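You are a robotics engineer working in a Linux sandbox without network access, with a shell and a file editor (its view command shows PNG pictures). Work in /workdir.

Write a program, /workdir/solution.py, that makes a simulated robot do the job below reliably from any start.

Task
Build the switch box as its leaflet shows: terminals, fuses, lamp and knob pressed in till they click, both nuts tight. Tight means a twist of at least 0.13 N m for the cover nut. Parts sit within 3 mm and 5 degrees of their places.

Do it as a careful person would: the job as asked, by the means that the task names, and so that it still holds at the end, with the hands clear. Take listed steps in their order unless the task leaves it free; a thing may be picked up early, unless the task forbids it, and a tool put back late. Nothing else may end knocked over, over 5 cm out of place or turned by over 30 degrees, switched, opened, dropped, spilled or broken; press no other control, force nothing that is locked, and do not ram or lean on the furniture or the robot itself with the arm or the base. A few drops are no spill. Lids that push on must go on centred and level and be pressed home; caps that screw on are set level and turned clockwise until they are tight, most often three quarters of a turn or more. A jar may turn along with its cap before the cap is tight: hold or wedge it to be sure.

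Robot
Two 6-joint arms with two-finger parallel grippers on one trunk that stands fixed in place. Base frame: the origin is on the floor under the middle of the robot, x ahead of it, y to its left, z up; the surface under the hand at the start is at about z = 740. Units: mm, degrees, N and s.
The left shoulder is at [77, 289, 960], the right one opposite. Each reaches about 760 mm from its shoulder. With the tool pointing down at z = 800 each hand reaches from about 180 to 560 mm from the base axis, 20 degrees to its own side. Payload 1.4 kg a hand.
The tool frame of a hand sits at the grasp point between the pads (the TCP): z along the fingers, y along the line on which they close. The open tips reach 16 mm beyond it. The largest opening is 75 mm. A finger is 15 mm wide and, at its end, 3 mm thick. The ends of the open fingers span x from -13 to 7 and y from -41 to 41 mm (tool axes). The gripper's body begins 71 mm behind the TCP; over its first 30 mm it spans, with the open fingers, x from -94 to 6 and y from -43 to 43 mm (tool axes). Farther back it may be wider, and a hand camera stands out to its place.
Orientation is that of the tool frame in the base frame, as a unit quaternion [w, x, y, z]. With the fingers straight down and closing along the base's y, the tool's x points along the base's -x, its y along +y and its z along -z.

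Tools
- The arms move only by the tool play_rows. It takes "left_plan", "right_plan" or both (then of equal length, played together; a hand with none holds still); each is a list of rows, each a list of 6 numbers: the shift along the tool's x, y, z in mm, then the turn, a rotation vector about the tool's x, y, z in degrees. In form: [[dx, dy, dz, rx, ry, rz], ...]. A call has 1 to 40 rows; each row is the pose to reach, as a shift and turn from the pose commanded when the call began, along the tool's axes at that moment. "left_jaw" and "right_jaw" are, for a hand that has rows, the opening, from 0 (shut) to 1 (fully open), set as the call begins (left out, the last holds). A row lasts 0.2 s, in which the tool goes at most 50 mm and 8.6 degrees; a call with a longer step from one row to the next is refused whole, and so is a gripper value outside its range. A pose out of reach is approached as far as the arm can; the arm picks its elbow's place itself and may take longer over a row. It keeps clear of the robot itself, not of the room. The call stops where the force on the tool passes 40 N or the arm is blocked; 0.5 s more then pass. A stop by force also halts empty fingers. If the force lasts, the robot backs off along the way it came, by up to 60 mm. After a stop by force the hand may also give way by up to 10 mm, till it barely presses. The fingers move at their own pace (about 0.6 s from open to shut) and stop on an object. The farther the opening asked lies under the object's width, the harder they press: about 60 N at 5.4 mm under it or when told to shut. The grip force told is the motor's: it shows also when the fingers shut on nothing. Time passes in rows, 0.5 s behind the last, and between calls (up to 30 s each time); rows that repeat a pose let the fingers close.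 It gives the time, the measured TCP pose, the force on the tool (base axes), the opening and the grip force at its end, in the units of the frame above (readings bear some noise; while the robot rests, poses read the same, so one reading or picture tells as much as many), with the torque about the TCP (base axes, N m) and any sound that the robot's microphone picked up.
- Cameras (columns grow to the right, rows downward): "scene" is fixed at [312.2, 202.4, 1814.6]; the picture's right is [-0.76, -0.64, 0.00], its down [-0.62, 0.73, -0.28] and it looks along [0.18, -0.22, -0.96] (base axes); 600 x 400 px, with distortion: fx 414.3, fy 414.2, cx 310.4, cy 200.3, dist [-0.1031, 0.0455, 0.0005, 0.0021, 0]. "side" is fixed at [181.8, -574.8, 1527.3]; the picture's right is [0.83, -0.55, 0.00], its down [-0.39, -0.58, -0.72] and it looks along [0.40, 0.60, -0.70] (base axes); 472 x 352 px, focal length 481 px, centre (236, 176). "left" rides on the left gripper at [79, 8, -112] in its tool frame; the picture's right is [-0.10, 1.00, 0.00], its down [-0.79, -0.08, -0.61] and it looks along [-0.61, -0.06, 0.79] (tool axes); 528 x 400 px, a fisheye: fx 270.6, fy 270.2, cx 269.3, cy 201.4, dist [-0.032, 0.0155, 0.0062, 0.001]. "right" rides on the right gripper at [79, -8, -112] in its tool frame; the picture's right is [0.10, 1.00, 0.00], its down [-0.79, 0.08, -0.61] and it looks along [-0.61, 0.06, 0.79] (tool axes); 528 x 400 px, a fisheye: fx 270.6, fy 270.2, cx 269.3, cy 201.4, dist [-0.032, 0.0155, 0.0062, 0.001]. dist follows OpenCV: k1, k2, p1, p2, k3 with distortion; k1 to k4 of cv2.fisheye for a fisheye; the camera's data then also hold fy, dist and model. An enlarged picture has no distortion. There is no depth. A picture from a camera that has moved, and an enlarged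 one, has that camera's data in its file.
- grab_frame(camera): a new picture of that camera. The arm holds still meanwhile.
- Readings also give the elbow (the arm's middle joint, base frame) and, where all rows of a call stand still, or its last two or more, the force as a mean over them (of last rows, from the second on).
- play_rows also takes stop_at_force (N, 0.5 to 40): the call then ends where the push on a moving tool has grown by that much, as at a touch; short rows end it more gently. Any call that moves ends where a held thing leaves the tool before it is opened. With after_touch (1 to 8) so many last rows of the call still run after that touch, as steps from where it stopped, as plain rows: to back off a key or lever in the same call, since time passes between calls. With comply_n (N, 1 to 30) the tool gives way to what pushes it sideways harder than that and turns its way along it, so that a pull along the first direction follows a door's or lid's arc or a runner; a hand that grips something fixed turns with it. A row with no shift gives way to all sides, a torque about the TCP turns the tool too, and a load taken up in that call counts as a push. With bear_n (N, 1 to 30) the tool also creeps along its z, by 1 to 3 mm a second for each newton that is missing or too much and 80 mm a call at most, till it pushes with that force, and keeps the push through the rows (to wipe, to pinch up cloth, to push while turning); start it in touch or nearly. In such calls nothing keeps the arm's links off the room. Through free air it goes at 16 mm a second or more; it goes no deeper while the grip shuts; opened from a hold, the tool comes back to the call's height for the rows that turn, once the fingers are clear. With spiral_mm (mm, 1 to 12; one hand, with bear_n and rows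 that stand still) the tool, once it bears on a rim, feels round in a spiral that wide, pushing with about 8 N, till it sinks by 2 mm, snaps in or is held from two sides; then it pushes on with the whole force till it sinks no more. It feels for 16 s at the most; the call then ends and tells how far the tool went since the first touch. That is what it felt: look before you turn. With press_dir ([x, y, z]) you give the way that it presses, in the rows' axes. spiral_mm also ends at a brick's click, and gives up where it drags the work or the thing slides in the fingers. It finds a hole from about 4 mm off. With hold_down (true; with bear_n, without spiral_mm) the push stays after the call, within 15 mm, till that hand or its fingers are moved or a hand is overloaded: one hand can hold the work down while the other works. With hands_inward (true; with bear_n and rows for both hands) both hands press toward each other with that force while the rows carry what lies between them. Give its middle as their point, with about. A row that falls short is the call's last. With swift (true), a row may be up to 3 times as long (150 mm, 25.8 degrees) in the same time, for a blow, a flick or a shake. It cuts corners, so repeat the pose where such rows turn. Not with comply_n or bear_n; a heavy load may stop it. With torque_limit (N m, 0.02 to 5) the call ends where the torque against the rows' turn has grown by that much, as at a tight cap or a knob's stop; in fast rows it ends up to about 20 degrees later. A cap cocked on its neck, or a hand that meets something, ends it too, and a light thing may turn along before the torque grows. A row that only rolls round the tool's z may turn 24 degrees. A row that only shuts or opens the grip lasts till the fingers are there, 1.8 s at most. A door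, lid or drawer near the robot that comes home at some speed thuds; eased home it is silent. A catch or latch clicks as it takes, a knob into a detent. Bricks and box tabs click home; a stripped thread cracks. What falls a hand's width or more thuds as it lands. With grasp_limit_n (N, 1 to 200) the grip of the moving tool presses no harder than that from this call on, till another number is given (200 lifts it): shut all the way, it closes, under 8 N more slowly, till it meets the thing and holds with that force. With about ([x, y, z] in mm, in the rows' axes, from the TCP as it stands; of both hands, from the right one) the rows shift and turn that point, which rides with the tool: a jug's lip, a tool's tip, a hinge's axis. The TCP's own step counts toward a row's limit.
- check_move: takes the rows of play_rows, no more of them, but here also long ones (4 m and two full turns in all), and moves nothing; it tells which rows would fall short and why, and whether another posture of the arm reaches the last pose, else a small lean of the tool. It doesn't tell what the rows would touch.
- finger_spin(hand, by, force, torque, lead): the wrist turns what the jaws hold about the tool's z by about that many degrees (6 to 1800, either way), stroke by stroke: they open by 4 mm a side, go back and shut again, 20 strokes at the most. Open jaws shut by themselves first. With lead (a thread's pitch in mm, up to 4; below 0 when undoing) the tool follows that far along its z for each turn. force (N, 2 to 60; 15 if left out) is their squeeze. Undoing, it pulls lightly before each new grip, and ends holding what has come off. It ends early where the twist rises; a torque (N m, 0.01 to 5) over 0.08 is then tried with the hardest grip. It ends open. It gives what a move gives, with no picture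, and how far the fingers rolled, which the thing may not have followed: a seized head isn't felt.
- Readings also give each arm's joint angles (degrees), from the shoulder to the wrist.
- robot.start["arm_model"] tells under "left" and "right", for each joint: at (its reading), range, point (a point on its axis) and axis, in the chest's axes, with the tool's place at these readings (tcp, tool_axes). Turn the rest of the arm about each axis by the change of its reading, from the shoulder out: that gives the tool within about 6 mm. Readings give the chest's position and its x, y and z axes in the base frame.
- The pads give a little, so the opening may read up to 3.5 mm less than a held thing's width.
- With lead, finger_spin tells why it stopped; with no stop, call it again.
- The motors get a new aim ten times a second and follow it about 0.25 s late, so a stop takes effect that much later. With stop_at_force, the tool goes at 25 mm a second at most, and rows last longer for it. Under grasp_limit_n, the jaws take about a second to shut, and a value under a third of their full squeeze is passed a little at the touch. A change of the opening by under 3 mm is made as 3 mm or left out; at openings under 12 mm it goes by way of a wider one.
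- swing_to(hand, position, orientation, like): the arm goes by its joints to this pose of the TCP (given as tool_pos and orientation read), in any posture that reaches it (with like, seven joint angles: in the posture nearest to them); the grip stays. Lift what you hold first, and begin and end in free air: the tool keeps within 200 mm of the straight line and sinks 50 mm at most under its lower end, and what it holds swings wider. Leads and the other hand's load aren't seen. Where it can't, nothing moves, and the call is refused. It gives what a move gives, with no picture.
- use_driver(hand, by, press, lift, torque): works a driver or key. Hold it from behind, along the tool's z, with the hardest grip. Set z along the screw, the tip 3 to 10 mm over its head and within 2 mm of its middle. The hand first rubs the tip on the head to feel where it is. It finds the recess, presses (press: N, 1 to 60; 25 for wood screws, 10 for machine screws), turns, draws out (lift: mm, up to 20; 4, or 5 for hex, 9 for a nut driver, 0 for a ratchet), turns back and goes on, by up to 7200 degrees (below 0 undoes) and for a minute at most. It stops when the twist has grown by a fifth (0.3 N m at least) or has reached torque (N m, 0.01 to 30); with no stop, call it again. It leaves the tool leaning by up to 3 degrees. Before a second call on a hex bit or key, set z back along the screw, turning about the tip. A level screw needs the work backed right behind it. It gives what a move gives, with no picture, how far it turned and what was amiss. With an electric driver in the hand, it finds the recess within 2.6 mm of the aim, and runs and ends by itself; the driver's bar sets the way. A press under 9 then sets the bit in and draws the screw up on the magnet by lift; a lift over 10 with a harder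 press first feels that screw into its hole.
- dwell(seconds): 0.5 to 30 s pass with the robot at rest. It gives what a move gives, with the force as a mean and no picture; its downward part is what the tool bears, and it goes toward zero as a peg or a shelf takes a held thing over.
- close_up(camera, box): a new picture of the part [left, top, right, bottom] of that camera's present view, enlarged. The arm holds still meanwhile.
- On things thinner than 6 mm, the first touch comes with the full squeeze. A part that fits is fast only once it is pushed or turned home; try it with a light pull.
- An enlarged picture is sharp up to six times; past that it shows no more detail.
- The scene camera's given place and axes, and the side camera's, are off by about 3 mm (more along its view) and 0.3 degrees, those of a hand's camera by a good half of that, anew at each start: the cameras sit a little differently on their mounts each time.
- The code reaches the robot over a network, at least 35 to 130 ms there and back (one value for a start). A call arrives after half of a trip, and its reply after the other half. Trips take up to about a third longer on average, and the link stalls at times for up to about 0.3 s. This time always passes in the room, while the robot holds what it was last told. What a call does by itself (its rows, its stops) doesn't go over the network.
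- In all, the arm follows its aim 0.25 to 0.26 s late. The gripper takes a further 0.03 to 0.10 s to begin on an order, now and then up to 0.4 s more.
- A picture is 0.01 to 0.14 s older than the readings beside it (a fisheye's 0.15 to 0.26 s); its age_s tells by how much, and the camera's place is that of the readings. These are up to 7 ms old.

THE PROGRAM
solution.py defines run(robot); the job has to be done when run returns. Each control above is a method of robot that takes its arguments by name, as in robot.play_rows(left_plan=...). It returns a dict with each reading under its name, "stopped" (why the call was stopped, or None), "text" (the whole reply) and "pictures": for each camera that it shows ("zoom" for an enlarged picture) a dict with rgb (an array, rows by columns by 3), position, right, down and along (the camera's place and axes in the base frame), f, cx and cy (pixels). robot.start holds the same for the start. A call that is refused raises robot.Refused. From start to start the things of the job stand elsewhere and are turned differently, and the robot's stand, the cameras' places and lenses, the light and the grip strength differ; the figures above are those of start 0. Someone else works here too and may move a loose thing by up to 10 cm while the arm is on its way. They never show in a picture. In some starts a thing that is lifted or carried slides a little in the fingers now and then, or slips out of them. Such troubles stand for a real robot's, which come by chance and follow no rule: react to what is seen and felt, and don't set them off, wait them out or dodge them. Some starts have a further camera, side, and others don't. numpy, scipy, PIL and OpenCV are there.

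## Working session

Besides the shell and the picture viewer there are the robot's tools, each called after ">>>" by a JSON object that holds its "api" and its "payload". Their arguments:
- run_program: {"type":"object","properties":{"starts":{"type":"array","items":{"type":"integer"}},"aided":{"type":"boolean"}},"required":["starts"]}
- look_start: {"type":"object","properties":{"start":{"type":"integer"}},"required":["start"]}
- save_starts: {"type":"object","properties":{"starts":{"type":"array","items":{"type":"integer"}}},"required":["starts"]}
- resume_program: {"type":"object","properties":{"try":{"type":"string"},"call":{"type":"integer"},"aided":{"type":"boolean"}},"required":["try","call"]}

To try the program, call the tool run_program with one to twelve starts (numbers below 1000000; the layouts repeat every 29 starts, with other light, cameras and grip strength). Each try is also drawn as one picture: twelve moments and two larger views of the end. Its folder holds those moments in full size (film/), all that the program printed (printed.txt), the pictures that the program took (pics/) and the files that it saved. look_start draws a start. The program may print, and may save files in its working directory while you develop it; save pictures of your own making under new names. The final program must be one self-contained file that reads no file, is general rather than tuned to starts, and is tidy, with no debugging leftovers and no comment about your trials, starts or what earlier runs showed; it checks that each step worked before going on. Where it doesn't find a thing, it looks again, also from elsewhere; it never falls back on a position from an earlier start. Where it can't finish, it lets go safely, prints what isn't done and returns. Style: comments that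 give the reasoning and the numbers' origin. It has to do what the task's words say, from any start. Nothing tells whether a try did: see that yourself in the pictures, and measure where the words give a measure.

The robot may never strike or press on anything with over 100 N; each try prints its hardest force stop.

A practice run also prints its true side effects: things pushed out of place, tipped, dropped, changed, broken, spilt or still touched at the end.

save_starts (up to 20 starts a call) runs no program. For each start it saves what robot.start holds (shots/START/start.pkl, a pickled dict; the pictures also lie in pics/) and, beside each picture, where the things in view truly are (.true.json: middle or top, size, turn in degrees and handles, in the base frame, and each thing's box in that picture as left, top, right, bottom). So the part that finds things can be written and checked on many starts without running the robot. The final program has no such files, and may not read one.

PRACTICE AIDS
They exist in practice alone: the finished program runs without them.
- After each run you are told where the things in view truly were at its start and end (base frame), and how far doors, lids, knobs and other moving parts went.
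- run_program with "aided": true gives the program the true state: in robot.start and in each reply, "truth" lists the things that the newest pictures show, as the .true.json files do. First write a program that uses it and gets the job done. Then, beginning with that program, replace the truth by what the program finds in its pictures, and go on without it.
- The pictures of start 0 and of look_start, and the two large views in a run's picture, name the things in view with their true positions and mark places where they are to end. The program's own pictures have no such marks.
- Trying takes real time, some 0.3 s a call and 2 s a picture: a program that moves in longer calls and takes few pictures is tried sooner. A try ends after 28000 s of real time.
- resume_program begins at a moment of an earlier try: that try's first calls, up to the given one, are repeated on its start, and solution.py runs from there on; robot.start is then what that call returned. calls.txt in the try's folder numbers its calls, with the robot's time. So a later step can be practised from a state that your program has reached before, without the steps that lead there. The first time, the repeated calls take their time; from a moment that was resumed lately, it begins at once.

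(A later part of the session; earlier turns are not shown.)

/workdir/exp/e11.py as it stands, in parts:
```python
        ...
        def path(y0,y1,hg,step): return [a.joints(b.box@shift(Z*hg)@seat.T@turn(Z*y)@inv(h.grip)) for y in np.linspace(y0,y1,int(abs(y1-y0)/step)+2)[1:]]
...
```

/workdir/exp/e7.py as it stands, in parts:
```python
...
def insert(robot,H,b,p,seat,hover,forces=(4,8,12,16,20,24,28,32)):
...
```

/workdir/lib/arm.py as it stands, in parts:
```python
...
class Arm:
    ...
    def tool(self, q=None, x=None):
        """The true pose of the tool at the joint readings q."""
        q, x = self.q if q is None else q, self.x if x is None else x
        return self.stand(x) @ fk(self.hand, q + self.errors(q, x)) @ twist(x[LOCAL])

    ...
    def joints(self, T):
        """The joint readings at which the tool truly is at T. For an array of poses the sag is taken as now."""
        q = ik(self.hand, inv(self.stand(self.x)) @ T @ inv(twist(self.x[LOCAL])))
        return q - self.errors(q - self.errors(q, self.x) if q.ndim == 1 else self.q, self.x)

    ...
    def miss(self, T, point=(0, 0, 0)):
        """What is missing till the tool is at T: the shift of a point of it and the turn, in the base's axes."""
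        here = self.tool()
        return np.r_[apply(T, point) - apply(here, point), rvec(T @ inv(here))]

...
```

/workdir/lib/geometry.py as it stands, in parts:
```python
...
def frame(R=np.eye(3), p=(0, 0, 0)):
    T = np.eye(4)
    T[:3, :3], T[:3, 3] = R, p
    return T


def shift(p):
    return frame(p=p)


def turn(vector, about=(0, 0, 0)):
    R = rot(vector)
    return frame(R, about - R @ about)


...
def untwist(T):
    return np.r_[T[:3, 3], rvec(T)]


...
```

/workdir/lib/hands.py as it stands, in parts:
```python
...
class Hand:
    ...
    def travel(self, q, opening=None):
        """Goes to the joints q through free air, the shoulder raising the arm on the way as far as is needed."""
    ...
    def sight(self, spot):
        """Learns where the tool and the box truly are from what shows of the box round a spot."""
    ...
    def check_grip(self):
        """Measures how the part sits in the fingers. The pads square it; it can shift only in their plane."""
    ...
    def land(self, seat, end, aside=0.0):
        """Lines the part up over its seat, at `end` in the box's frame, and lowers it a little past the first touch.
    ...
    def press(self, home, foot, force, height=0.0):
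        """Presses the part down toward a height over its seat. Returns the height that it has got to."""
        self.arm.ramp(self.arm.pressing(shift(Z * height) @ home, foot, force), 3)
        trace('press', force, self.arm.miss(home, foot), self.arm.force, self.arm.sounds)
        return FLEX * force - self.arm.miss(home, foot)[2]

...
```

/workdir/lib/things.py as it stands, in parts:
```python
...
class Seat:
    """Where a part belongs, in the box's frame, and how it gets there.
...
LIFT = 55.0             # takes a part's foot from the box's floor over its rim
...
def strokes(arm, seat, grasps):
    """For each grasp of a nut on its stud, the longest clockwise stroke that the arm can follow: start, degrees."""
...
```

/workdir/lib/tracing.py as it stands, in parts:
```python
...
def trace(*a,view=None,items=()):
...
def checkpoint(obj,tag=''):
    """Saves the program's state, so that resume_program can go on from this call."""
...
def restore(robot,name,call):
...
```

```bash
cd /workdir && cat lib/shapes.py lib/models.py
```

```text
from geometry import *

# ----------------------------------------------------------------------------------------------------
# Shapes
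# ----------------------------------------------------------------------------------------------------


class Shape:
    """A thing as convex solids (to hide and to collide) and as edges (to be found in pictures)."""

    def __init__(self, step):
        self.step = step
        self.hulls, self.rods, self.soft, self.rounding = [], [], [], {}
        self.points, self.tangents = np.zeros((0, 3)), np.zeros((0, 3))

    def add_edge(self, points, tangents):
        self.points = np.vstack([self.points, points])
        self.tangents = np.vstack([self.tangents, tangents])

    def line(self, *corners):
        for a, b in zip(np.array(corners[:-1], float), np.array(corners[1:], float)):
            n = max(1, round(norm(b - a) / self.step - 0.13))
            self.add_edge(a + np.outer((np.arange(n) + 0.5) / n, b - a), np.tile(unit(b - a), (n, 1)))

    def circle(self, x, y, z, r):
        a = np.linspace(0, 2 * np.pi, max(12, int(2 * np.pi * r / self.step)), endpoint=False)
        self.add_edge(np.c_[x + r * np.cos(a), y + r * np.sin(a), z + 0 * a], np.c_[-np.sin(a), np.cos(a), 0 * a])

    def prism(self, outline, axis, low, high, edges='lhs'):
        """A convex outline drawn out along an axis, with edges at its (l)ow end, (h)igh end and (s)ides."""
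        ends = [np.insert(np.array(outline, float), axis, v, axis=1) for v in (low, high)]
        self.hulls.append(np.vstack(ends))
        for key, ring in zip('lh', ends):
            if key in edges:
                self.line(*ring, ring[0])
        if 's' in edges:
            for a, b in zip(*ends):
                self.line(a, b)

    def block(self, x0, x1, y0, y1, z0, z1, edges='lhs', cut=0.0):
        self.prism(rectangle(x0, x1, y0, y1, cut), 2, z0, z1, edges)

    def soft_block(self, low, high, r):
        """A block whose edges are rounded with radius r."""
        self.block(*np.c_[low, high].ravel(), '')
        self.rounding[len(self.hulls) - 1] = 0.35 * r
        middle, half, axes = np.add(low, high) / 2, np.subtract(high, low) / 2 - r, np.eye(3)
        for k, a, b in itertools.product(range(3), (-1, 1), (-1, 1)):
            a, b = a * axes[k - 1], b * axes[k - 2]
            for t in np.linspace(-half[k], half[k], round(2 * half[k] / self.step - 0.13) + 2)[1:-1]:
                self.soft.append([middle + (a + b) * half + t * axes[k], axes[k], a * r, b * r])

    def rod(self, x, y, r, z0, z1, edges='lhs'):
        a = np.arange(12) * np.pi / 6
        self.prism(np.c_[x + r * np.cos(a), y + r * np.sin(a)], 2, z0, z1, '')
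        for key, z in zip('lh', (z0, z1)):
            if key in edges:
                self.circle(x, y, z, r)
        if 's' in edges:
            self.rods.append((x, y, r, z0, z1))

    def dome(self, r, z0, z1, rounding):
        """A rod round the z axis whose upper edge is rounded."""
        self.rods.append((0, 0, r, z0, z1 - rounding))
        outs = np.array([rot(Z * a) @ X for a in np.arange(0, 360, 360 / int(2 * np.pi * r / self.step))])
        self.soft += [[out * (r - rounding) + Z * (z1 - rounding), np.cross(Z, out), out * rounding, Z * rounding]
                      for out in outs]
        rings = ((r, z0), (r, z1 - rounding), (r - 0.3 * rounding, z1 - 0.3 * rounding), (r - rounding, z1))
        self.hulls.append(np.array([rot(Z * a) @ (x, 0, z) for x, z in rings for a in range(0, 360, 30)]))

    def done(self):
        faces = [np.unique(ConvexHull(h).equations.round(5), axis=0) for h in self.hulls]
        most = max(len(f) for f in faces)
        self.planes = np.array([np.vstack([f] + [f[:1]] * (most - len(f))) for f in faces], np.float32)
        self.rounding = np.array([[self.rounding.get(i, 0)] for i in range(len(faces))], np.float32)
        self.corners = np.vstack(self.hulls)
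        self.low, self.high = self.corners.min(axis=0), self.corners.max(axis=0)
        self.soft = np.reshape(self.soft, (-1, 4, 3))
        return self

    def edges(self, eye):
        """Points and tangents of all edges, with the outlines of round parts as seen from `eye`."""
        points, tangents = [self.points], [self.tangents]
        if len(self.soft):
            # A rounded edge shows where the view grazes it; a tight one also between two faces that are seen.
            core, along, a, b = self.soft.transpose(1, 0, 2)
            facing = [((eye - core - n) * n).sum(axis=1) > 0 for n in (a, b)]
            graze = unit(np.cross(along, eye - core))
            graze *= np.sign((graze * (a + b)).sum(axis=1, keepdims=True))
            out = np.where((facing[0] != facing[1])[:, None], graze, unit(a + b) * (norm(a) < 2.6)[:, None])
            points.append(core + out * norm(a)[:, None])
            tangents.append(along)
        for x, y, r, z0, z1 in self.rods:
            n = max(2, round((z1 - z0) / self.step - 0.13))
            z = z0 + (np.arange(n) + 0.5) / n * (z1 - z0)
            toward = np.arctan2(eye[1] - y, eye[0] - x)
            aside = np.arccos(r / max(np.hypot(eye[0] - x, eye[1] - y), r))
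            for a in (toward - aside, toward + aside):
                points.append(np.c_[x + r * np.cos(a) + 0 * z, y + r * np.sin(a) + 0 * z, z])
                tangents.append(np.tile(Z, (n, 1)))
        return np.vstack(points), np.vstack(tangents)

    def hides(self, points, eye, grow=-0.12):
        """Which points the solids, grown by `grow`, hide from `eye`."""
        normal, offset = self.planes[..., :3], self.planes[..., 3] + self.rounding - np.float32(grow)
        start = (normal @ eye.astype(np.float32) + offset)[..., None]
        rate = normal @ (points - eye).astype(np.float32).T
        t = -start / np.where(np.abs(rate) < 1e-6, np.float32(1e-6), rate)
        enter = np.where(rate <= -1e-6, t, 0).max(axis=1)
        leave = np.where(rate > -1e-6, t, 1).min(axis=1)
        return (enter < np.minimum(leave, 1)).any(axis=0)

    def distance(self, points):
        """Each point's distance from the nearest solid (below 0 inside; too small off corners)."""
        heights = self.planes[..., :3] @ np.asarray(points, np.float32).T + self.planes[..., 3:]
        return heights.max(axis=1).min(axis=0)

    def skin(self):
        """Points on the solids' edges, at most 4 mm apart."""
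        pairs = [h[list(pair)] for h in self.hulls for face in ConvexHull(h).simplices
                 for pair in itertools.combinations(face, 2)]
        points = np.vstack([np.linspace(a, b, int(norm(b - a) / 4) + 2) for a, b in pairs])
        return points[np.unique((points / 2).round(), axis=0, return_index=True)[1]]
from shapes import *

# ----------------------------------------------------------------------------------------------------
# The things. All sizes were measured in enlarged pictures. The box's frame has its origin on the board
# under the box's middle; the switch is at its -x side and the rail at its +y end.
# ----------------------------------------------------------------------------------------------------

RIM, COVER_TOP, STUD_TOP, SHAFT_TOP = 42.0, 45.0, 58.0, 55.0
RAIL_X, RAIL_TOP, HOLDER_TOP = 15.95, 11.0, 18.0
SLOTS, HOLDERS, STUDS = (16.0, 33.0, 50.0), (-15.9, -45.9), (76.0, -76.0)     # their y
NOTCH_X, NOTCH_Y, NOTCH_FLOOR = -30.0, 90.0, 20.0
SHAFT, LAMP_HOLE = (-36.0, 40.0), (-36.0, -40.0)
BOARD, BOARD_HALF = 12.0, np.array([160.0, 330.0])      # its thickness, and half its size round the box
NESTS, NEST_TOP = [(35.0, -175.0), (35.0, -235.0)], 12.0      # pairs of bars on which a fuse can stand
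LAMP_RING, COVER_REST = (35.0, -295.0), (85.0, 225.0)


def box_shape():
    s = Shape(2.0)
    for m in (1, -1):
        s.block(m * 58.9, m * 56, -91.5, 91.5, 0, RIM, '')
        s.line((m * 58.9, -91.5, RIM), (m * 58.9, 91.5, RIM))
        for z in (4.3, RIM):
            s.line((m * 56, -88.5, z), (m * 56, 88.5, z))
        s.line((-56, m * 88.5, 4.3), (56, m * 88.5, 4.3))
        for z in (1.1, 3.6):        # the base plate
            s.line((-59, m * 91.6, z), (59, m * 91.6, z))
            s.line((m * 59, -91.6, z), (m * 59, 91.6, z))
        for corner, notch in ((-58.9, NOTCH_X - 11), (58.9, NOTCH_X + 11)):
            s.block(corner, notch, m * 91.5, m * 88.5, 0, RIM, '')
            for y, x in ((m * 91.5, corner), (m * 88.5, corner * 56 / 59)):
                s.line((x, y, RIM), (notch, y, RIM), (notch, y, NOTCH_FLOOR), (NOTCH_X, y, NOTCH_FLOOR))
            s.line((corner, m * 91.5, 4), (corner, m * 91.5, RIM))
        s.block(NOTCH_X - 11, NOTCH_X + 11, m * 91.5, m * 88.5, 0, NOTCH_FLOOR, '')
    s.block(-58.9, 58.9, -91.5, 91.5, 0, 4.3, '')
    for y in STUDS:
        s.rod(0, y, 4.85, 4, RIM)
        s.rod(0, y, 2.85, RIM, STUD_TOP - 1, 's')
        s.circle(0, y, STUD_TOP, 1.9)
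    s.rod(*SHAFT, 12.8, 4, 35.85)
    s.rod(*SHAFT, 3.0, 36, SHAFT_TOP - 1, 's')
    s.circle(*SHAFT, SHAFT_TOP + 0.2, 1.8)
    for y in HOLDERS:
        s.block(RAIL_X - 22.9, RAIL_X + 22.9, y - 10.85, y + 10.85, 4.6, HOLDER_TOP, 'lh', 2.0)
        for m in (1, -1):
            s.circle(RAIL_X + m * 12, y, HOLDER_TOP, 3.35)
    s.block(RAIL_X - 11, RAIL_X + 11, 4, 61.9, 4, RAIL_TOP, 'h')
    for y in 7.5 + 17 * np.arange(4):       # the dividers between the terminals' slots
        s.prism([(y - 0.65, RAIL_TOP), (y + 0.65, RAIL_TOP), (y + 0.65, 17), (y, 19.1), (y - 0.65, 17)],
                0, RAIL_X - 11, RAIL_X + 11, '')
        s.line((RAIL_X - 11, y, 19.1), (RAIL_X + 11, y, 19.1))
        for m in (1, -1):
            s.line(*[(RAIL_X + x, y + m * 0.65, z) for x, z in ((-11, 17), (-11, RAIL_TOP), (11, RAIL_TOP), (11, 17))])
    return s.done()


def fixtures_shape():
    """What stands fixed on the board beside the box."""
    s = Shape(1.5)
    for (x, y), m in itertools.product(NESTS, (1, -1)):
        s.block(x - 21, x + 21, y + m * 4.5, y + m * 11.5, 0, NEST_TOP)
    s.rod(*LAMP_RING, 12, 0, 11.5)
    s.block(*np.add(np.repeat(COVER_REST, 2), (-58, 58, -70, 70)), 0, NEST_TOP, '')
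    return s.done()


def ground_shape():
    """The board and the table under it."""
    s = Shape(8.0)
    s.block(*np.c_[-BOARD_HALF, BOARD_HALF].ravel(), -BOARD, 0, 'h')
    s.block(-600, 600, -900, 900, -BOARD - 50, -BOARD, '')
    return s.done()


def surroundings_shape():
    """Room that is left to other things: all behind the board, and a low layer off its ends."""
    s = Shape(8.0)
    x, y = BOARD_HALF
    s.block(x + 35, 600, -900, 900, -BOARD, 300, '')
    for m in (1, -1):
        s.block(-x - 40, 600, m * (y + 60), m * 900, -BOARD, 30, '')
    return s.done()


# A part's frame has its origin in the part's middle and stands as the part does in the finished box.
def terminal_shape():
    s = Shape(1.3)
    s.soft_block((-20, -7, -8), (20, 7, 14), 0.8)
    for m in (1, -1):
        s.prism([(m * 20, -8), (m * 20, -14), (m * 13.4, -14), (m * 11.3, -10.9), (m * 11.3, -8)], 1, -7, 7)
        s.circle(m * 9, 0, 14.2, 3.5)
        s.line(*[(m * 20.1, y, z) for y, z in rectangle(-4, 4, -3, 5) + [(-4, -3)]])
    return s.done()


def fuse_shape():
    s = Shape(1.3)
    s.soft_block((-21, -9, -4), (21, 9, 14), 1.5)
    for m in (1, -1):
        s.rod(m * 12, 0, 2.95, -11, -4, 'hs')
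        s.rod(m * 12, 0, 1.3, -14, -11, 'l')
    return s.done()


def grommet_shape():
    s = Shape(1.3)
    s.block(-10.6, 10.6, -2.02, 2.02, -8.7, 12.6, '')
    for m in (1, -1):
        flange = [(m * y, z) for y, z in ((6.55, 12.6), (6.55, -12.6), (3.53, -12.6), (2.02, -9.6), (2.02, 12.6))]
        s.prism(flange, 0, -14.05, 14.05, 'lh')
        for y, z in flange[:3]:
            s.line((-14.05, y, z), (14.05, y, z))
        s.line(*[(m * x, y, 12.6) for x, y in ((14.05, 2.02), (10.6, 2.02), (10.6, -2.02), (14.05, -2.02))])
        s.line((m * 10.6, 2.02, -8.7), (m * 10.6, -2.02, -8.7))
    return s.done()


def nut_shape():
    s = Shape(1.1)
    s.rod(0, 0, 10.7, -2.35, 7.4)
    s.rod(0, 0, 7.2, -7.3, -2.35, 'ls')
    s.circle(0, 0, 7.4, 3.2)
    s.circle(0, 0, -7.3, 3.6)
    return s.done()


def knob_shape():
    s = Shape(1.3)
    s.rod(0, 0, 13.7, -8, 3, 'ls')
    s.dome(13.1, 3, 8, 1.8)
    return s.done()


def lamp_shape():
    s = Shape(1.0)
    s.dome(8.8, 3.8, 16, 4.1)
    s.circle(0, 0, 3.8, 8.8)
    s.rod(0, 0, 10.95, 0, 2.5, 'ls')
    s.circle(0, 0, 3.1, 10.45)
    s.rod(0, 0, 7.4, -16, 0, 'ls')
    return s.done()


def cover_shape():
    """The cover's origin is in the middle of its upper face."""
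    s = Shape(2.0)
    s.block(-59.95, 59.95, -92.4, 92.4, -3, 0, 'h', 3.0)
    holes = [(0, y, 3.7) for y in STUDS] + [(45, y, 1.6) for y in (7.8, 18.8, 29.8)]
    for x, y, r in holes + [(*SHAFT, 4.1), (*LAMP_HOLE, 7.8)]:
        s.circle(x, y, 0, r)
    for x in (35.9, 41.4):          # a slot
        s.line((x, 62, 0), (x, 74, 0))
    s.block(4, 16, -30, 30, 11, 21.5, '')       # the handle
    for m in (1, -1):
        s.block(4.6, 15.4, m * 29.1, m * 19.2, 0, 11, 'l')
    return s.done()


BOX, FIXTURES, GROUND, SURROUNDINGS = box_shape(), fixtures_shape(), ground_shape(), surroundings_shape()

# A finger is a wedge with a flat inner face. Rows: the tool's z, the x of its slanted back, its thickness.
TIP, FINGER_FRONT = 16.0, 6.5
FINGER = np.array([(TIP, -5.5, 2.6), (0, -19, 5.0), (-14, -28, 7.8), (-30, -49, 18), (-50, -94, 26), (-66, -94, 26)])
PAD = 0.4                                      # a finger's face lies this much outside the opening read


@functools.lru_cache(None)
def gripper_shape(opening):
    """The gripper as its camera sees it, with the fingers' outlines as edges."""
    s = Shape(1.0)
    for m in (1, -1):
        def out(thickness):
            return m * (opening / 2 + PAD + thickness)
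        for rows in zip(FINGER[:-1], FINGER[1:]):
            s.hulls.append(np.array([(x, out(y), z) for z, back, thick in rows
                                     for x in (FINGER_FRONT, back) for y in (0, thick)]))
        s.line((-26.3, out(0), -12), (-17.5, out(0), 2), (-5.3, out(0), 15.5), (5.5, out(0), TIP))
        s.line(*[(FINGER_FRONT, out(y), z) for y, z in ((0.3, 15), (1.8, 15), (2.6, 14), (5, 0), (7.8, -14))])
    s.block(-94, FINGER_FRONT, -45, 45, -100, -60, '')
    return s.done()


def gripper_skin():
    """Points all over the shut gripper, and for each the way it goes as the fingers open."""
    points, sides = [], []
    for z in np.r_[np.arange(TIP, -30, -3.0), np.arange(-32, -67, -6.0)]:
        back, thick = (np.interp(-z, -FINGER[:, 0], FINGER[:, k]) for k in (1, 2))
        gap = 3 if z > -30 else 8
        xs = np.linspace(back, FINGER_FRONT, int((FINGER_FRONT - back) / gap) + 2)
        ys = np.linspace(0, thick, int(thick / gap) + 2)
        for x, y, m in itertools.product(xs, ys, (1, -1)):
            if x in xs[[0, -1]] or y in ys[[0, -1]]:
                points.append((x, m * (y + PAD), z))
                sides.append(m)
    # The body, the motor and wrist behind it, the camera's rod, and the camera on either side of it.
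    for box in ((-94, 6.5, -45, 45, -101, -66), (-80, -8, -36, 36, -200, -101),
                (0, 75, -14, 14, -127, -115), (74, 98, -20, 20, -133, -108)):
        grid = [np.linspace(a, b, int((b - a) / 12) + 2) for a, b in zip(box[::2], box[1::2])]
        shell = [p for p in itertools.product(*grid) if any(v in g[[0, -1]] for v, g in zip(p, grid))]
        points += shell
        sides += [0] * len(shell)
    return np.array(points), np.outer(sides, Y / 2)


SKIN, SKIN_OPENING = gripper_skin()
SKIN_HULL = SKIN[ConvexHull(SKIN).vertices]
```

```bash
cd /workdir && cat lib/vision.py lib/tracing.py lib/devtools.py; cat tmp/dbg.py tmp/raw.py tmp/bundle.py
```

```text
from models import *

# ----------------------------------------------------------------------------------------------------
# Fitting shapes to pictures
# ----------------------------------------------------------------------------------------------------


def camera_frame(picture):
    axes = np.array([picture['right'], picture['down'], picture['along']], float).T
    return frame(Rotation.from_matrix(axes).as_matrix(), picture['position'])


def lens_pixels(picture, points):
    """Where points (camera's frame) show in a camera's whole picture, with its lens's distortion."""
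    ray = points[:, :2] / np.maximum(points[:, 2:], 1)
    r = norm(ray)[:, None] + 1e-9
    d = picture.get('dist', np.zeros(4))
    if picture.get('model') == 'fisheye':
        t = np.arctan(r)
        ray = ray * t / r * (1 + d[0] * t ** 2 + d[1] * t ** 4 + d[2] * t ** 6 + d[3] * t ** 8)
    else:
        ray = ray * (1 + d[0] * np.minimum(r, 1) ** 2 + d[1] * np.minimum(r, 1) ** 4)
    return ray * [picture['f'], picture.get('fy', picture['f'])] + [picture['cx'], picture['cy']]


def zoom_box(picture, points, least=0):
    """The part of a camera's picture to enlarge so that it shows the points, if any of them are in view."""
    size = np.array(picture['rgb'].shape[1::-1])
    uv = np.clip(lens_pixels(picture, points), 0, size)
    # An enlarged picture gains detail up to six times.
    form = np.ones(2) if picture.get('model') == 'fisheye' else size / size[0]
    half = np.minimum(form * max((np.ptp(uv, axis=0) / form).max() / 2 + 3, size[0] / 12, least), size / 2)
    middle = np.clip((uv.min(axis=0) + uv.max(axis=0)) / 2, half, size - half)
    return [int(v) for v in np.r_[middle - half, middle + half]]


class View:
    """An enlarged (so undistorted) picture, its camera's pose, and the things that may hide others in it."""

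    def __init__(self, picture, T, screens=()):
        self.rgb, self.T, self.screens = picture['rgb'], T, list(screens)
        self.f, self.centre = picture['f'], np.array([picture['cx'], picture['cy']]) - 0.5
        self.size = np.array(self.rgb.shape[1::-1])
        self.tone = cv2.GaussianBlur(self.rgb.astype(np.float32), (0, 0), 0.8) + 25

    def pixels(self, points):
        """Pixels of points that are given in the camera's frame."""
        return points[..., :2] / np.maximum(points[..., 2:], 1) * self.f + self.centre

    def project(self, points):
        return self.pixels(apply(inv(self.T), points))

    def rays(self, uv):
        return np.c_[(np.atleast_2d(uv) - self.centre) / self.f, np.ones(len(np.atleast_2d(uv)))] @ self.T[:3, :3].T

    def inside(self, uv, rim=3):
        return ((uv >= rim) & (uv <= self.size - 1 - rim)).all(axis=-1)

    def unscreened(self, points):
        """Which points no screen hides."""
        free = np.ones(len(points), bool)
        for shape, place, grow in self.screens:
            back = inv(place)
            free[free] = ~shape.hides(apply(back, points[free]), apply(back, self.T[:3, 3]), grow)
        return free

    def visible(self, shape, T):
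        """Points and tangents (shape's frame) of the edges that can be seen with the shape at T."""
        eye = apply(inv(T), self.T[:3, 3])
        points, tangents = shape.edges(eye)
        end_on = np.abs((unit(points - eye) * tangents).sum(axis=1)) > 0.97
        keep = np.flatnonzero(self.inside(self.project(apply(T, points))) & ~end_on)
        keep = keep[~shape.hides(points[keep], eye)]
        keep = keep[self.unscreened(apply(T, points[keep]))]
        return points[keep], tangents[keep]

    def normals(self, points, tangents):
        """Pixels of edge points (camera's frame) and the edges' normals in the picture."""
        uv = self.pixels(points)
        along = unit(self.pixels(points + 0.2 * tangents) - uv)
        return uv, np.c_[-along[:, 1], along[:, 0]]

    def crossings(self, uv, normal, reach):
        """Edges met within `reach` pixels along each normal: their offsets and their weights (0 to 1)."""
        steps = np.arange(-reach - 2, reach + 3)
        along = np.c_[normal[:, 1], -normal[:, 0]]
        profile = 0
        for side in (-2, 0, 2):
            at = (uv[:, None] + side * along[:, None] + steps[:, None] * normal[:, None]).astype(np.float32)
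            profile = profile + cv2.remap(self.tone, at, None, cv2.INTER_LINEAR, borderMode=cv2.BORDER_REPLICATE) / 3
        slope = norm(profile[:, 2:] - profile[:, :-2])
        before, here, after = slope[:, :-2], slope[:, 1:-1], slope[:, 2:]
        peak = (here > before) & (here >= after)
        offset = steps[2:-2] + peak * 0.5 * (before - after) / np.minimum(before - 2 * here + after, -1e-6)
        # An edge is to count alike in light and shade. A step of 8 % is about three times the pictures' grain.
        step = norm((profile[:, 3:-1] - profile[:, 1:-3]) / profile[:, 2:-2])
        return offset, peak * step ** 3 / (step ** 3 + 0.08 ** 3)

    def misses(self, points, tangents, T, blur):
        """Each edge point's miss in pixels, its weight, and its derivative by a twist in the shape's frame.

        Edges that are found farther off than about `blur` pixels count little."""
        C = inv(self.T) @ T
        seen = apply(C, points)
        uv, normal = self.normals(seen, tangents @ C[:3, :3].T)
        offset, weight = self.crossings(uv, normal, int(2.5 * blur) + 1)
        weight = weight * np.exp(-0.5 * (offset / blur) ** 2)
        miss = (weight * offset).sum(axis=1) / (weight.sum(axis=1) + 1e-6)
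        slope = np.c_[normal, -(normal * seen[:, :2]).sum(axis=1) / seen[:, 2]] * self.f / seen[:, 2:] @ C[:3, :3]
        return miss, weight.max(axis=1), np.c_[slope, np.radians(np.cross(points, slope))]


class Fit:
    """A shape moved from T till its edges lie on those of the pictures.

    `spread` is the covariance (or six deviations) of the twist, in the shape's frame, by which the shape may
    differ from `prior`. `found` is the share of its `count` visible edge points that the pictures show."""

    def __init__(self, views, shape, T, spread, blurs=(6, 4, 2.5, 1.5, 1.2), prior=None):
        prior = T if prior is None else prior
        spread = np.asarray(spread, float)
        stiff = np.linalg.inv(spread) if spread.ndim == 2 else np.diag(spread ** -2.0)
        found, self.information = np.zeros(0), np.zeros((6, 6))
        for blur in blurs:
            seen = [(view, *view.visible(shape, T)) for view in views]
            seen = [s for s in seen if len(s[1]) > 3]
            for _ in range(3 if seen else 0):
                terms = [view.misses(points, tangents, T, blur) for view, points, tangents in seen]
                miss, found, slope = (np.concatenate(x) for x in zip(*terms))
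                # Neighbouring points err alike, so each counts as a measure to two blurs only.
                weighted = slope * found[:, None] / (2 * blur) ** 2
                self.information = weighted.T @ slope
                pull = weighted.T @ miss - stiff @ untwist(inv(prior) @ T)
                T = T @ twist(np.linalg.solve(self.information + stiff, pull))
        self.T, self.count, self.found = T, len(found), found.sum() / max(len(found), 1)
        self.change = untwist(inv(prior) @ T)
        self.strain = float(self.change @ stiff @ self.change)
        self.spread = np.linalg.inv(self.information + stiff)


def search(view, shape, T, reach, turns=(0,), count=3):
    """Poses of the shape whose edges suit the picture best, up to `reach` pixels aside and turned by `turns`."""
    small = cv2.resize(np.log(view.tone), None, fx=0.5, fy=0.5, interpolation=cv2.INTER_AREA)
    gx, gy = (cv2.Sobel(small, cv2.CV_32F, *d, scale=0.25) for d in ((1, 0), (0, 1)))
    whole = np.sqrt((gx ** 2 + gy ** 2).sum(axis=2))
    n = int(reach / 2)
    maps = []
    for a in np.arange(12) * np.pi / 12:
        across = norm(gx * np.cos(a) + gy * np.sin(a))
        suits = (across / (whole + 1e-6)) ** 8 * whole ** 2 / (whole ** 2 + 0.15 ** 2)
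        maps.append(np.pad(cv2.GaussianBlur(suits.astype(np.float32), (0, 0), 1.2), n))
    points, tangents = view.visible(shape, T)
    if len(points) < 4:
        return [T]
    some = slice(None, None, 1 + len(points) // 300)
    middle = apply(inv(view.T) @ T, points.mean(axis=0))
    results = []
    for degrees in turns:
        C = turn(unit(middle) * degrees) @ inv(view.T) @ T
        uv, normal = view.normals(apply(C, points[some]), tangents[some] @ C[:3, :3].T)
        kind = np.round(np.arctan2(normal[:, 1], normal[:, 0]) * 12 / np.pi).astype(int) % 12
        score = np.zeros((2 * n + 1, 2 * n + 1), np.float32)
        for (u, v), k in zip((uv[view.inside(uv)] / 2).astype(int), kind[view.inside(uv)]):
            score += maps[k][v:v + 2 * n + 1, u:u + 2 * n + 1]
        for v, u in np.argwhere((score == cv2.dilate(score, np.ones((5, 5)))) & (score > 0.7 * score.max())):
            aim = np.r_[(view.pixels(middle) + 2 * np.array([u - n, v - n]) - view.centre) / view.f, 1]
            results.append((score[v, u], view.T @ turn(np.degrees(np.cross(unit(middle), unit(aim)))) @ C))
    results.sort(key=lambda result: -result[0])
    return [pose for _, pose in results[:count]] or [T]


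def scene_view(robot, points, zoom, scale):
    """Enlarged scene pictures that cover the points, joined into one view straight down with `scale` pixels a mm."""
    lens = robot.start['pictures']['scene']
    size = np.array(lens['rgb'].shape[1::-1])
    T = frame(np.c_[-Y, -X, -Z], lens['position'])
    f = scale * (T[2, 3] - points[:, 2].min())
    seen = apply(inv(T), points)
    uv = seen[:, :2] / seen[:, 2:] * f
    lens_matrix = np.c_[np.eye(3, 2) * f, np.r_[-uv.min(axis=0), 1]]
    rgb = np.zeros((*np.ptp(uv, axis=0).astype(int)[::-1], 3), np.uint8)
    # The tiles overlap by an eighth, since an enlarged picture doesn't bend as the whole one does.
    uv = np.clip(lens_pixels(lens, apply(inv(camera_frame(lens)), points)), 0, size)
    half, pitch = size / zoom / 2, size / zoom * 7 / 8
    for tile in np.unique((uv - uv.min(axis=0)) // pitch, axis=0):
        middle = np.clip(uv.min(axis=0) + (tile + 0.5) * pitch, half, size - half)
        picture = robot.close_up(camera='scene', box=[int(v) for v in np.r_[middle - half, middle + half]])['pictures']['zoom']
        own = [[picture['f'], 0, picture['cx'] - 0.5], [0, picture['f'], picture['cy'] - 0.5], [0, 0, 1]]
        warp = lens_matrix @ T[:3, :3].T @ camera_frame(picture)[:3, :3] @ np.linalg.inv(own)
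        cv2.warpPerspective(picture['rgb'], warp, rgb.shape[1::-1], rgb, cv2.INTER_LINEAR, cv2.BORDER_TRANSPARENT)
    return View({'rgb': rgb, 'f': f, 'cx': lens_matrix[0, 2] + 0.5, 'cy': lens_matrix[1, 2] + 0.5}, T)
"""Development only: lines with trace(...) are stripped from the final program."""
import numpy as np,os,time,pickle
np.set_printoptions(precision=2,suppress=True,linewidth=250)
S=dict(n=0,on=False,robot=None,t0=time.time(),pics=True)
def fmt(a):
    if isinstance(a,(float,np.floating)): return f'{a:.2f}'
    return str(a)
def trace(*a,view=None,items=()):
    if not S['on']: return
    tag=''
    if view is not None and S['pics']:
        from devtools import draw,Image
        S['n']+=1;tag=f" #{S['n']}";os.makedirs('dbg',exist_ok=True)
        Image.fromarray(draw(view,items,1.5,1.4)).save(f"dbg/{S['n']:03d}.jpg",quality=88)
        import things
        names={id(getattr(things,k)):k for k in('BOX','FIXTURES')};names.update({id(k.shape):k.name for k in vars(things).values() if type(k).__name__=='Kind'})
        def nm(sh): return names.get(id(sh),'gripper')
        with open(f"dbg/{S['n']:03d}.pkl",'wb') as f: pickle.dump(dict(what=a[0],call=S['robot'].calls if S['robot'] else 0,rgb=view.rgb,f=view.f,centre=view.centre,T=view.T,items=[(nm(i[0]),i[1]) for i in items],screens=[(nm(sh),T,g,sh.high[1] if nm(sh)!='gripper' else 2*(abs(sh.hulls[0][0,1])-.4)) for sh,T,g in view.screens]),f)
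    r=S['robot']
    with open('trace.txt','a') as f: print(f"[{r.calls if r else ''} {time.time()-S['t0']:.0f}s]",*map(fmt,a),tag,file=f)
class Counting:
    def __init__(s,robot): s.r=robot;s.start=robot.start;s.Refused=robot.Refused;s.calls=0;s.time=0;s.truth=robot.start.get('truth');S['robot']=s;S['on']=True
    def __getattr__(s,n):
        f=getattr(s.r,n)
        def g(**k):
            r=f(**k);s.calls+=1;s.last=r
            if r.get('truth'): s.truth=r['truth']
            s.time=r.get('time_s',getattr(s,'time',0))
            return r
        return g

def checkpoint(obj,tag=''):
    """Saves the program's state, so that resume_program can go on from this call."""
    r=S['robot']
    if not S['on'] or r is None: return
    os.makedirs('ckpt',exist_ok=True)
    class P(pickle.Pickler):
        def persistent_id(s,o):
            if o is r: return 'robot'
            if type(o).__name__=='Kind': return 'kind:'+o.name
            if isinstance(o,dict) and 'pictures' in o and 'text' in o: return 'reply'
    with open(f'ckpt/{r.calls:04d}.pkl','wb') as f: P(f).dump((obj,S['n']))
    trace('CKPT',r.calls,tag,'t=',getattr(r,'time',0))
def restore(robot,name,call):
    import things
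    r=Counting(robot);r.calls=call
    class U(pickle.Unpickler):
        def persistent_load(s,i):
            if i=='robot': return r
            if i=='reply': return robot.start
            return getattr(things,i[5:].upper())
    obj,S['n']=U(open(f'/workdir/runs/{name}/ckpt/{call:04d}.pkl','rb')).load()
    return obj
import sys,json,glob,pickle,time
from things import *
from PIL import Image
np.set_printoptions(precision=2,suppress=True,linewidth=200)
KINDS={'cover panel':COVER,'cable grommet':GROMMET,'cover nut':NUT,'fuse carrier':FUSE,'pilot lamp':LAMP,'fluted knob':KNOB,'grey terminal':TERMINAL,'blue terminal':TERMINAL,'green terminal':TERMINAL}
def truth_of(i):
    th={}
    for f in glob.glob(f'/workdir/shots/{i%29}/pics/*.true.json'):
        for t in json.load(open(f))['things']: th[(t['name'],tuple(t['centre']))]=t
    return list(th.values())
def truth_bench(th):
    c=[t for t in th if t['name']=='switch box'][0]['centre'];B=shift([c[0],c[1],752]);parts=[]
    for t in th:
        if t['name'] in KINDS:
            k=KINDS[t['name']];T=shift(t['centre'])@turn(Z*(t['yaw']+90))@turn(X*t['tilt'])
            if k is COVER: T=shift([t['centre'][0],t['centre'][1],767])
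            parts.append(Part(t['name'],k,T))
    return Bench(B,B,parts)
class FakeRobot:
    def __init__(s,i): s.start=pickle.load(open(f'/workdir/shots/{i}/start.pkl','rb'))
def draw(view,items,scale=1,gain=1.0):
    im=np.clip(cv2.resize(view.rgb,None,fx=scale,fy=scale,interpolation=cv2.INTER_CUBIC)*gain,0,255).astype(np.uint8)
    for it in items:
        sh,T=it[:2];col=it[2] if len(it)>2 else (255,0,255)
        p,t=view.visible(sh,T)
        for u,v in (view.project(apply(T,p))+.5)*scale-.5:
            cv2.circle(im,(int(u*16),int(v*16)),10,col,-1,cv2.LINE_AA,4)
    return im
def sheet(ims,cols,name='/workdir/tmp/m.png'):
    h=max(i.shape[0] for i in ims);w=max(i.shape[1] for i in ims)
    W=np.zeros((h*((len(ims)+cols-1)//cols),w*cols,3),np.uint8)
    for i,m in enumerate(ims): W[(i//cols)*h:(i//cols)*h+m.shape[0],(i%cols)*w:(i%cols)*w+m.shape[1]]=m
    Image.fromarray(W).save(name)
def describe(m,B):
    def tl(T):
        T=T@m.grasp;return f"{'CD' if T[2,0]<0 else 'BD'}{angle(T[:3,2],-Z):.0f}"
    e=inv(B)@m.end
    return f"{m.arm.hand[0]} w{m.width:.0f} d{0 if not hasattr(m,'depth') else m.depth} {tl(m.start)}>{tl(m.end)} ({m.costs[0]:.1f},{m.costs[1]:.1f})"+('' if m.last else f"@{e[0,3]:.0f},{e[1,3]:.0f},{e[2,3]:.0f}")

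def load_dbg(f):
    import things
    d=pickle.load(open(f,'rb'))
    def sh(n,w=0): return gripper_shape(round(w)) if n=='gripper' else getattr(things,n) if n.isupper() else getattr(things,n.upper()).shape
    v=View(dict(rgb=d['rgb'],f=d['f'],cx=d['centre'][0]+.5,cy=d['centre'][1]+.5),d['T'],[(sh(n,w),T,g) for n,T,g,w in d['screens']])
    return d['what'],v,d['items']
import sys,glob
from PIL import Image
run=glob.glob(f'/workdir/runs/{sys.argv[1]}*')[0];ids=sys.argv[2:];c=min(len(ids),3 if len(ids)<7 else 4);S=560 if c<4 else 480
W=Image.new('RGB',(S*c,S*((len(ids)+c-1)//c)))
for i,n in enumerate(ids):
    im=Image.open(f'{run}/dbg/{int(n):03d}.jpg');im.thumbnail((S,S));W.paste(im,((i%c)*S,(i//c)*S))
W.save('/workdir/tmp/m.png')
import sys;sys.path.insert(0,'/workdir/lib')
from devtools import *
# raw.py RUN size overlay ids...: crops round the fitted item
run=glob.glob(f'/workdir/runs/{sys.argv[1]}*')[0];S=int(sys.argv[2]);ov=int(sys.argv[3]);ims=[]
import things
for n in sys.argv[4:]:
    w,v,items=load_dbg(f'{run}/dbg/{int(n):03d}.pkl');nm,T=items[0];sh=getattr(things,nm) if nm.isupper() else getattr(things,nm.upper()).shape
    uv=v.project(apply(T,sh.corners));c=(uv.min(0)+uv.max(0))/2;h=np.ptp(uv,axis=0).max()/2*1.2;k=S/2/h
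    v2=View(dict(rgb=cv2.warpAffine(v.rgb,np.array([[k,0,S/2-k*c[0]],[0,k,S/2-k*c[1]]]),(S,S),flags=cv2.INTER_CUBIC),f=v.f*k,cx=(v.centre[0]-c[0])*k+S/2+.5,cy=(v.centre[1]-c[1])*k+S/2+.5),v.T,v.screens)
    v2.rgb=(255*(v2.rgb/255.)**.6).astype(np.uint8)
    ims.append(draw(v2,[(sh,T)] if ov else []))
sheet(ims,min(len(ims),1400//S))
import sys;sys.path.insert(0,'/workdir/lib')
from devtools import *
from types import SimpleNamespace as NS
def loadpic(f):
    p=json.load(open(f[:-3]+'json'));p['rgb']=np.array(Image.open(f).convert('RGB'));return p
def loadview(f):
    p=loadpic(f);return View(p,camera_frame(p))
def bundle(build,par,groups,free,blurs=(4,3,2,1.5,1.2,1.2),sig=2.):
    p0=dict(par);par=dict(par)
    for blur in blurs:
      for it in range(2):
        sh=build(NS(**par));n=len(free);N=n+6*len(groups);H=np.zeros((N,N));b=np.zeros(N);fs=[]
        shs=[build(NS(**dict(par,**{k:par[k]+1e-3}))) for k in free]
        for g,(views,T,*_) in enumerate(groups):
            for v in views:
                p,t=v.visible(sh,T)
                if len(p)<4: continue
                eye=apply(inv(T),v.T[:3,3]);E=sh.edges(eye)[0];keep=cKDTree(E).query(p)[1]
                miss,w,S=v.misses(p,t,T,blur)
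                J=np.zeros((len(p),N));J[:,n+6*g:n+6*g+6]=S
                for i,s2 in enumerate(shs):
                    e=s2.edges(eye)[0]
                    if len(e)==len(E): J[:,i]=((e[keep]-p)/1e-3*S[:,:3]).sum(1)
                H+=(J*w[:,None]).T@J/blur**2;b+=(J*w[:,None]).T@miss/blur**2;fs.append(w.mean())
        H[range(n),range(n)]+=1/sig**2;b[:n]+=np.array([p0[k]-par[k] for k in free])/sig**2
        H[range(n,N),range(n,N)]+=1e-2
        for g,G in enumerate(groups):
            if len(G)>2:
                K=np.linalg.inv(G[3])*4;sl=slice(n+6*g,n+6*g+6);H[sl,sl]+=K;b[sl]-=K@untwist(inv(G[2])@G[1])
        d=np.linalg.solve(H,b)
        for i,k in enumerate(free): par[k]+=d[i]
        for g in range(len(groups)): groups[g][1]=groups[g][1]@twist(d[n+6*g:n+6*g+6])
    sd=np.sqrt(np.diag(np.linalg.inv(H)))
    print(' '.join(f'{k}={par[k]:.2f}({sd[i]:.2f})' for i,k in enumerate(free)),'found',np.round(np.mean(fs),2),np.round(fs[-6:],2))
    return par
def pnp(view,obj,uv):
    K=np.array([[view.f,0,view.centre[0]],[0,view.f,view.centre[1]],[0,0,1]])
    ok,r,t=cv2.solvePnP(np.array(obj,float),np.array(uv,float),K,None,flags=cv2.SOLVEPNP_SQPNP)
    return view.T@frame(cv2.Rodrigues(r)[0],t.ravel())

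def scenes():
    for f in sorted(glob.glob('/workdir/runs/*/scene.pkl'),key=lambda f:int(f.split('start')[1].split('/')[0])):
        d=pickle.load(open(f,'rb'));n=int(f.split('start')[1].split('/')[0])
        yield n,[View(v,v['T']) for v in d['views']],truth_of(n)
```

```bash
cd /workdir && cat > tmp/n1.py <<'E'
import sys;sys.path.insert(0,'/workdir/lib')
from devtools import *
# joint room versus yaw for nut grasps of several leans, at stud positions
for (x,y) in ((521,46),(521,0),(481,0),(521,96),(521,196)):
  print('stud',x,y)
  for lean in (-30,-20,-10,0,10,20,25,30,35,40):
    G=frame(rot(-Y*lean)@DOWN,(0,0,2.5));G=G@shift(Z*(7-TIP))
    out=[]
    for yaw in range(-150,151,15):
        q=ik('left',shift((x,y,752+52.4))@turn(Z*(yaw+np.degrees(np.arctan2(y-300,x-60))))@G)
        ok=((q>JOINT_LOW)&(q<JOINT_HIGH-2)).all()
        out.append(f'{q[2]:3.0f}' if ok else '  .')
    print(f'{lean:4d}',''.join(out))
E
python3 tmp/n1.py
```

```text
stud 521 46
 -30   .  . 74 50  .  .  .  .  .  .  .  .  .  .  .  .  . 50 74  .  .
 -20   .  . 68 48  .  .  .  .  .  .  .  .  .  .  .  .  . 48 68  .  .
 -10   .  . 59 44  .  .  .  .  .  .  .  .  .  .  .  .  . 44 59  .  .
   0   .  . 47 37  .  .  .  .  .  .  .  .  .  .  .  .  . 37 47  .  .
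  10   .  .  .  .  .  .  .  .  .  .  .  .  .  .  .  .  .  .  .  .  .
  20   .  .  .  .  . 37 47 54 58 61 61 61 58 54 47 37  .  .  .  .  .
  25   .  .  .  .  . 41 54 62 68 71 72 71 68 62 54 41  .  .  .  .  .
  30   .  .  .  .  . 45 60 70 77 80 82 80 77 70 60 45  .  .  .  .  .
  35   .  .  .  .  . 47 65 77 84 88 90 88 84 77 65 47  .  .  .  .  .
  40   .  .  .  .  . 49 69 82 91 96 97 96 91 82 69 49  .  .  .  .  .
stud 521 0
 -30   .  . 63 27  .  .  .  .  .  .  .  .  .  .  .  .  . 27 63  .  .
 -20   .  . 55  .  .  .  .  .  .  .  .  .  .  .  .  .  .  . 55  .  .
 -10   .  . 43  .  .  .  .  .  .  .  .  .  .  .  .  .  .  . 43  .  .
   0   .  .  .  .  .  .  .  .  .  .  .  .  .  .  .  .  .  .  .  .  .
  10   .  .  .  .  .  .  .  .  .  .  .  .  .  .  .  .  .  .  .  .  .
  20   .  .  .  .  .  .  . 33 41 45 46 45 41 33  .  .  .  .  .  .  .
  25   .  .  .  .  .  . 35 48 55 59 61 59 55 48 35  .  .  .  .  .  .
  30   .  .  .  .  .  . 44 58 66 70 72 70 66 58 44  .  .  .  .  .  .
  35   .  .  .  .  .  . 52 66 75 79 81 79 75 66 52  .  .  .  .  .  .
  40   .  .  .  .  .  . 57 73 82 87 89 87 82 73 57  .  .  .  .  .  .
stud 481 0
 -30   .  . 78 56  .  .  .  .  .  .  .  .  .  .  .  .  . 56 78  .  .
 -20   .  . 72 55  .  .  .  .  .  .  .  .  .  .  .  .  . 55 72  .  .
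 -10   .  . 64 51 30  .  .  .  .  .  .  .  .  .  .  . 30 51 64  .  .
   0   .  . 53 45 34  .  .  .  .  .  .  .  .  .  .  . 34 45 53  .  .
  10   .  .  . 35 35 36 36 36 36 36 36 36 36 36 36 36 35 35  .  .  .
  20   .  .  .  . 34 45 53 59 63 65 66 65 63 59 53 45 34  .  .  .  .
  25   .  .  .  . 32 49 60 67 72 75 76 75 72 67 60 49 32  .  .  .  .
  30   .  .  .  . 28 51 65 74 80 84 85 84 80 74 65 51 28  .  .  .  .
  35   .  .  .  .  . 54 69 80 88 92 93 92 88 80 69 54  .  .  .  .  .
  40   .  .  .  .  . 55 74 86 94 99100 99 94 86 74 55  .  .  .  .  .
stud 521 96
 -30   .  . 83 63 28  .  .  .  .  .  .  .  .  .  .  . 28 63 83  .  .
 -20   .  . 77 62 38  .  .  .  .  .  .  .  .  .  .  . 38 62 77  .  .
 -10   .  . 70 59 44  .  .  .  .  .  .  .  .  .  .  . 44 59 70  .  .
   0   .  . 61 54 46 36  .  .  .  .  .  .  .  .  . 36 46 54 61  .  .
  10   .  .  . 47 47 47 47 47 47 47 47 47 47 47 47 47 47 47  .  .  .
  20   .  .  . 35 46 54 61 66 69 72 72 72 69 66 61 54 46 35  .  .  .
  25   .  .  .  . 45 57 66 73 78 81 82 81 78 73 66 57 45  .  .  .  .
  30   .  .  .  . 43 59 71 79 85 89 90 89 85 79 71 59 43  .  .  .  .
  35   .  .  .  . 40 61 75 85 92 96 97 96 92 85 75 61 40  .  .  .  .
  40   .  .  .  . 36 62 79 90 98103104103 98 90 79 62 36  .  .  .  .
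stud 521 196
 -30   .  . 94 77 55  .  .  .  .  .  .  .  .  .  .  . 55 77 94  .  .
 -20   .  . 89 76 60 38  .  .  .  .  .  .  .  .  . 38 60 76 89  .  .
 -10   .  . 83 74 64 51 34  .  .  .  .  .  .  . 34 51 64 74 83  .  .
   0   .  . 76 71 65 60 53 47 42 38 37 38 42 47 53 60 65 71 76  .  .
  10   .  .  . 66 66 66 66 66 66 66 66 66 66 66 66 66 66 66  .  .  .
  20   .  .  . 59 65 71 76 80 83 84 85 84 83 80 76 71 65 59  .  .  .
  25   .  .  . 55 64 73 80 86 90 92 93 92 90 86 80 73 64 55  .  .  .
  30   .  .  . 49 63 74 84 91 96 99100 99 96 91 84 74 63 49  .  .  .
  35   .  .  .  . 61 76 87 96102106107106102 96 87 76 61  .  .  .  .
  40   .  .  .  . 59 77 90101108112114112108101 90 77 59  .  .  .  .
```

```bash
cd /workdir && cat > exp/e12.py <<'E'
import sys;sys.path.insert(0,'/workdir/lib')
from devtools import *
from hands import *
from tracing import *
def nuttruth(r):
    t=r.truth if isinstance(r.truth,list) else r.truth['things']
    return [{k:v for k,v in x.items() if k not in('size','box','name')} for x in t if x['name'] in('cover nut','switch box') and x['centre'][2]>770]
def run(robot):
    b,H,h,m,seat,end,deg=restore(robot,'016_start5',210);a=h.arm;R=a.robot
    b.board=b.box;b.doubt=3
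    seat=Seat((0,76,52.4),13,13,(),within=(0.6,3,1.2,3),gap=4.5)
    st,deg=strokes(a,b.box@seat.T,inv(h.grip)[None]);st,deg=st[0],deg[0];trace('stroke',st,deg)
    mid=st-deg/2
    end=seat.T@turn(Z*mid)
    h.travel(a.joints(shift(Z*LIFT)@b.box@end@inv(h.grip)))
    home,foot=h.land(seat,end)
    hgt=h.press(home,foot,2,max(0,-a.miss(home,foot)[2]-3))
    if hgt<12:
        hgt=h.press(home,foot,2,max(0,-a.miss(home,foot)[2]-3))
        hgt=h.press(home,foot,2,max(0,-a.miss(home,foot)[2]-3))
    h.sight(home[:3,3]);h.check_grip();trace('nut at',untwist(inv(b.box)@a.tool()@h.grip),nuttruth(R))
    checkpoint((b,H,h,seat,st,deg),'on stud')
E
cp exp/e12.py solution.py
```

```text
(no output)
```

>>> {"api": "resume_program", "payload": {"try": "016_start5", "call": 210, "aided": true}}

```text
start 5: the program ran to its end; ended at 343 s after 12 calls; force stops 0; side effects: sb nut0 is still touched; picture: runs/022_start5/film.png
truly, at the start (base frame, mm): cable grommet middle [409.0, -7.0, 765.0], turned -76.0 degrees; cable grommet middle [440.0, 126.0, 765.0], turned 72.0 degrees; cover panel middle [606.0, 195.0, 776.0], turned -90.0 degrees; grey terminal middle [647.0, -292.0, 759.0], turned 33.0 degrees; blue terminal middle [421.0, -270.0, 766.0], turned -90.0 degrees; green terminal middle [448.0, -197.0, 759.0], turned 89.0 degrees; fuse carrier middle [559.0, -173.0, 761.0], turned -89.0 degrees; cover nut middle [407.0, 285.0, 759.0], turned -71.0 degrees; fuse carrier middle [556.0, -265.0, 768.0], turned -90.0 degrees; cover nut middle [343.0, -273.0, 747.0], turned -23.0 degrees; pilot lamp middle [556.0, -325.0, 768.0], turned 90.0 degrees; fluted knob middle [479.0, -266.0, 760.0], turned 68.0 degrees; switch box middle [521.0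, -30.0, 781.0], turned -90.0 degrees; assembly board middle [521.0, -30.0, 752.0], turned -90.0 degrees
truly, at the end (base frame, mm): cable grommet middle [489.0, -120.0, 781.0], turned -90.0 degrees; cable grommet middle [490.0, 61.0, 781.0], turned 90.0 degrees; cover panel middle [519.0, -29.0, 806.0], turned -90.0 degrees; grey terminal middle [647.0, -292.0, 759.0], turned 33.0 degrees; blue terminal middle [421.0, -270.0, 766.0], turned -90.0 degrees; green terminal middle [448.0, -197.0, 759.0], turned 90.0 degrees; fuse carrier middle [559.0, -173.0, 761.0], turned -92.0 degrees; cover nut middle [519.0, 47.0, 809.0], turned -33.0 degrees; fuse carrier middle [556.0, -265.0, 768.0], turned -90.0 degrees; cover nut middle [343.0, -273.0, 747.0], turned -23.0 degrees; pilot lamp middle [484.0, -69.0, 797.0], turned -72.0 degrees; fluted knob middle [484.0, 11.0, 806.0], turned 155.0 degrees; switch box middle [520.0, -29.0, 781.0], turned -90.0 degrees; assembly board middle [521.0, -30.0, 752.0], turned -90.0 degrees; switch box leaflet middle [816.0, -63.0, 873.0], turned -85.0 degrees; folded work shirt middle [489.0, 496.0, 769.0], turned -89.0 degrees
```

```bash
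cd /workdir && grep -v lead runs/022_start5/trace.txt | cut -c1-320
```

```text
[210 1s] stroke 138.00 162.00 
[212 10s] learn left 3 316 0.93 4.13 [-1.35  0.67 -0.75 -0.16  0.19  0.01]  #64
[212 10s] box [-1.02  0.82  0.    0.    0.    0.02] 
[214 15s] learn left 1 216 0.94 0.87 [-0.02  0.59 -0.22 -0.   -0.    0.02]  #65
[214 15s] box [-1.03  0.92  0.    0.    0.    0.02] 
[215 16s] grip cover nut 20.50 92 0.59 0.02 [ 0.17 -0.02 -0.04 -0.08 -0.22  0.03]  #66
[215 16s]   settle 0 [ 0.4  -4.73  0.01 -0.3   0.05 -0.07] 
[216 18s]   settle 1 [ 0.24 -0.24 -0.22  0.29  0.07  0.03] 
[217 21s] landed [ 0.8  -0.49 -8.98  0.18 -0.27  0.05] [-1.8  0.7  1.7] [-28.88  50.15  67.01  39.78  -2.99  -2.5 ] 
[218 25s] press 2 [ 0.7  -0.62 -6.57  0.12 -0.34  0.07] [0.  0.1 5.3] [] 
[219 29s] press 2 [ 0.69 -0.68 -6.26  0.13 -0.34  0.03] [ 0.7 -1.1  6. ] [] 
[220 33s] press 2 [ 0.7  -0.71 -6.25  0.13 -0.35  0.02] [-1.5  1.2  6.9] [] 
[221 34s] learn left 3 201 0.94 5.36 [-0.05  1.21 -0.71  0.07  0.05  0.21]  #67
[221 34s] box [-1.11  2.13  0.    0.    0.    0.23] 
[222 35s] grip cover nut 20.50 92 0.58 0.08 [ 0.04  0.01 -0.04 -0.26  0.28  0.09]  #68
[222 35s] nut at [-0.38 75.59 59.17  0.39  0.27 56.77] [{'centre': [519.0, 47.0, 809.0], 'yaw': -33.0, 'tilt': 0, 'foot_top_z': [802.0, 817.0]}, {'centre': [520.0, -29.0, 781.0], 'yaw': -90.0, 'tilt': 0, 'foot_top_z': [752.0, 810.0]}] 
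[222 35s] CKPT 222 on stud t= 342.60 
```

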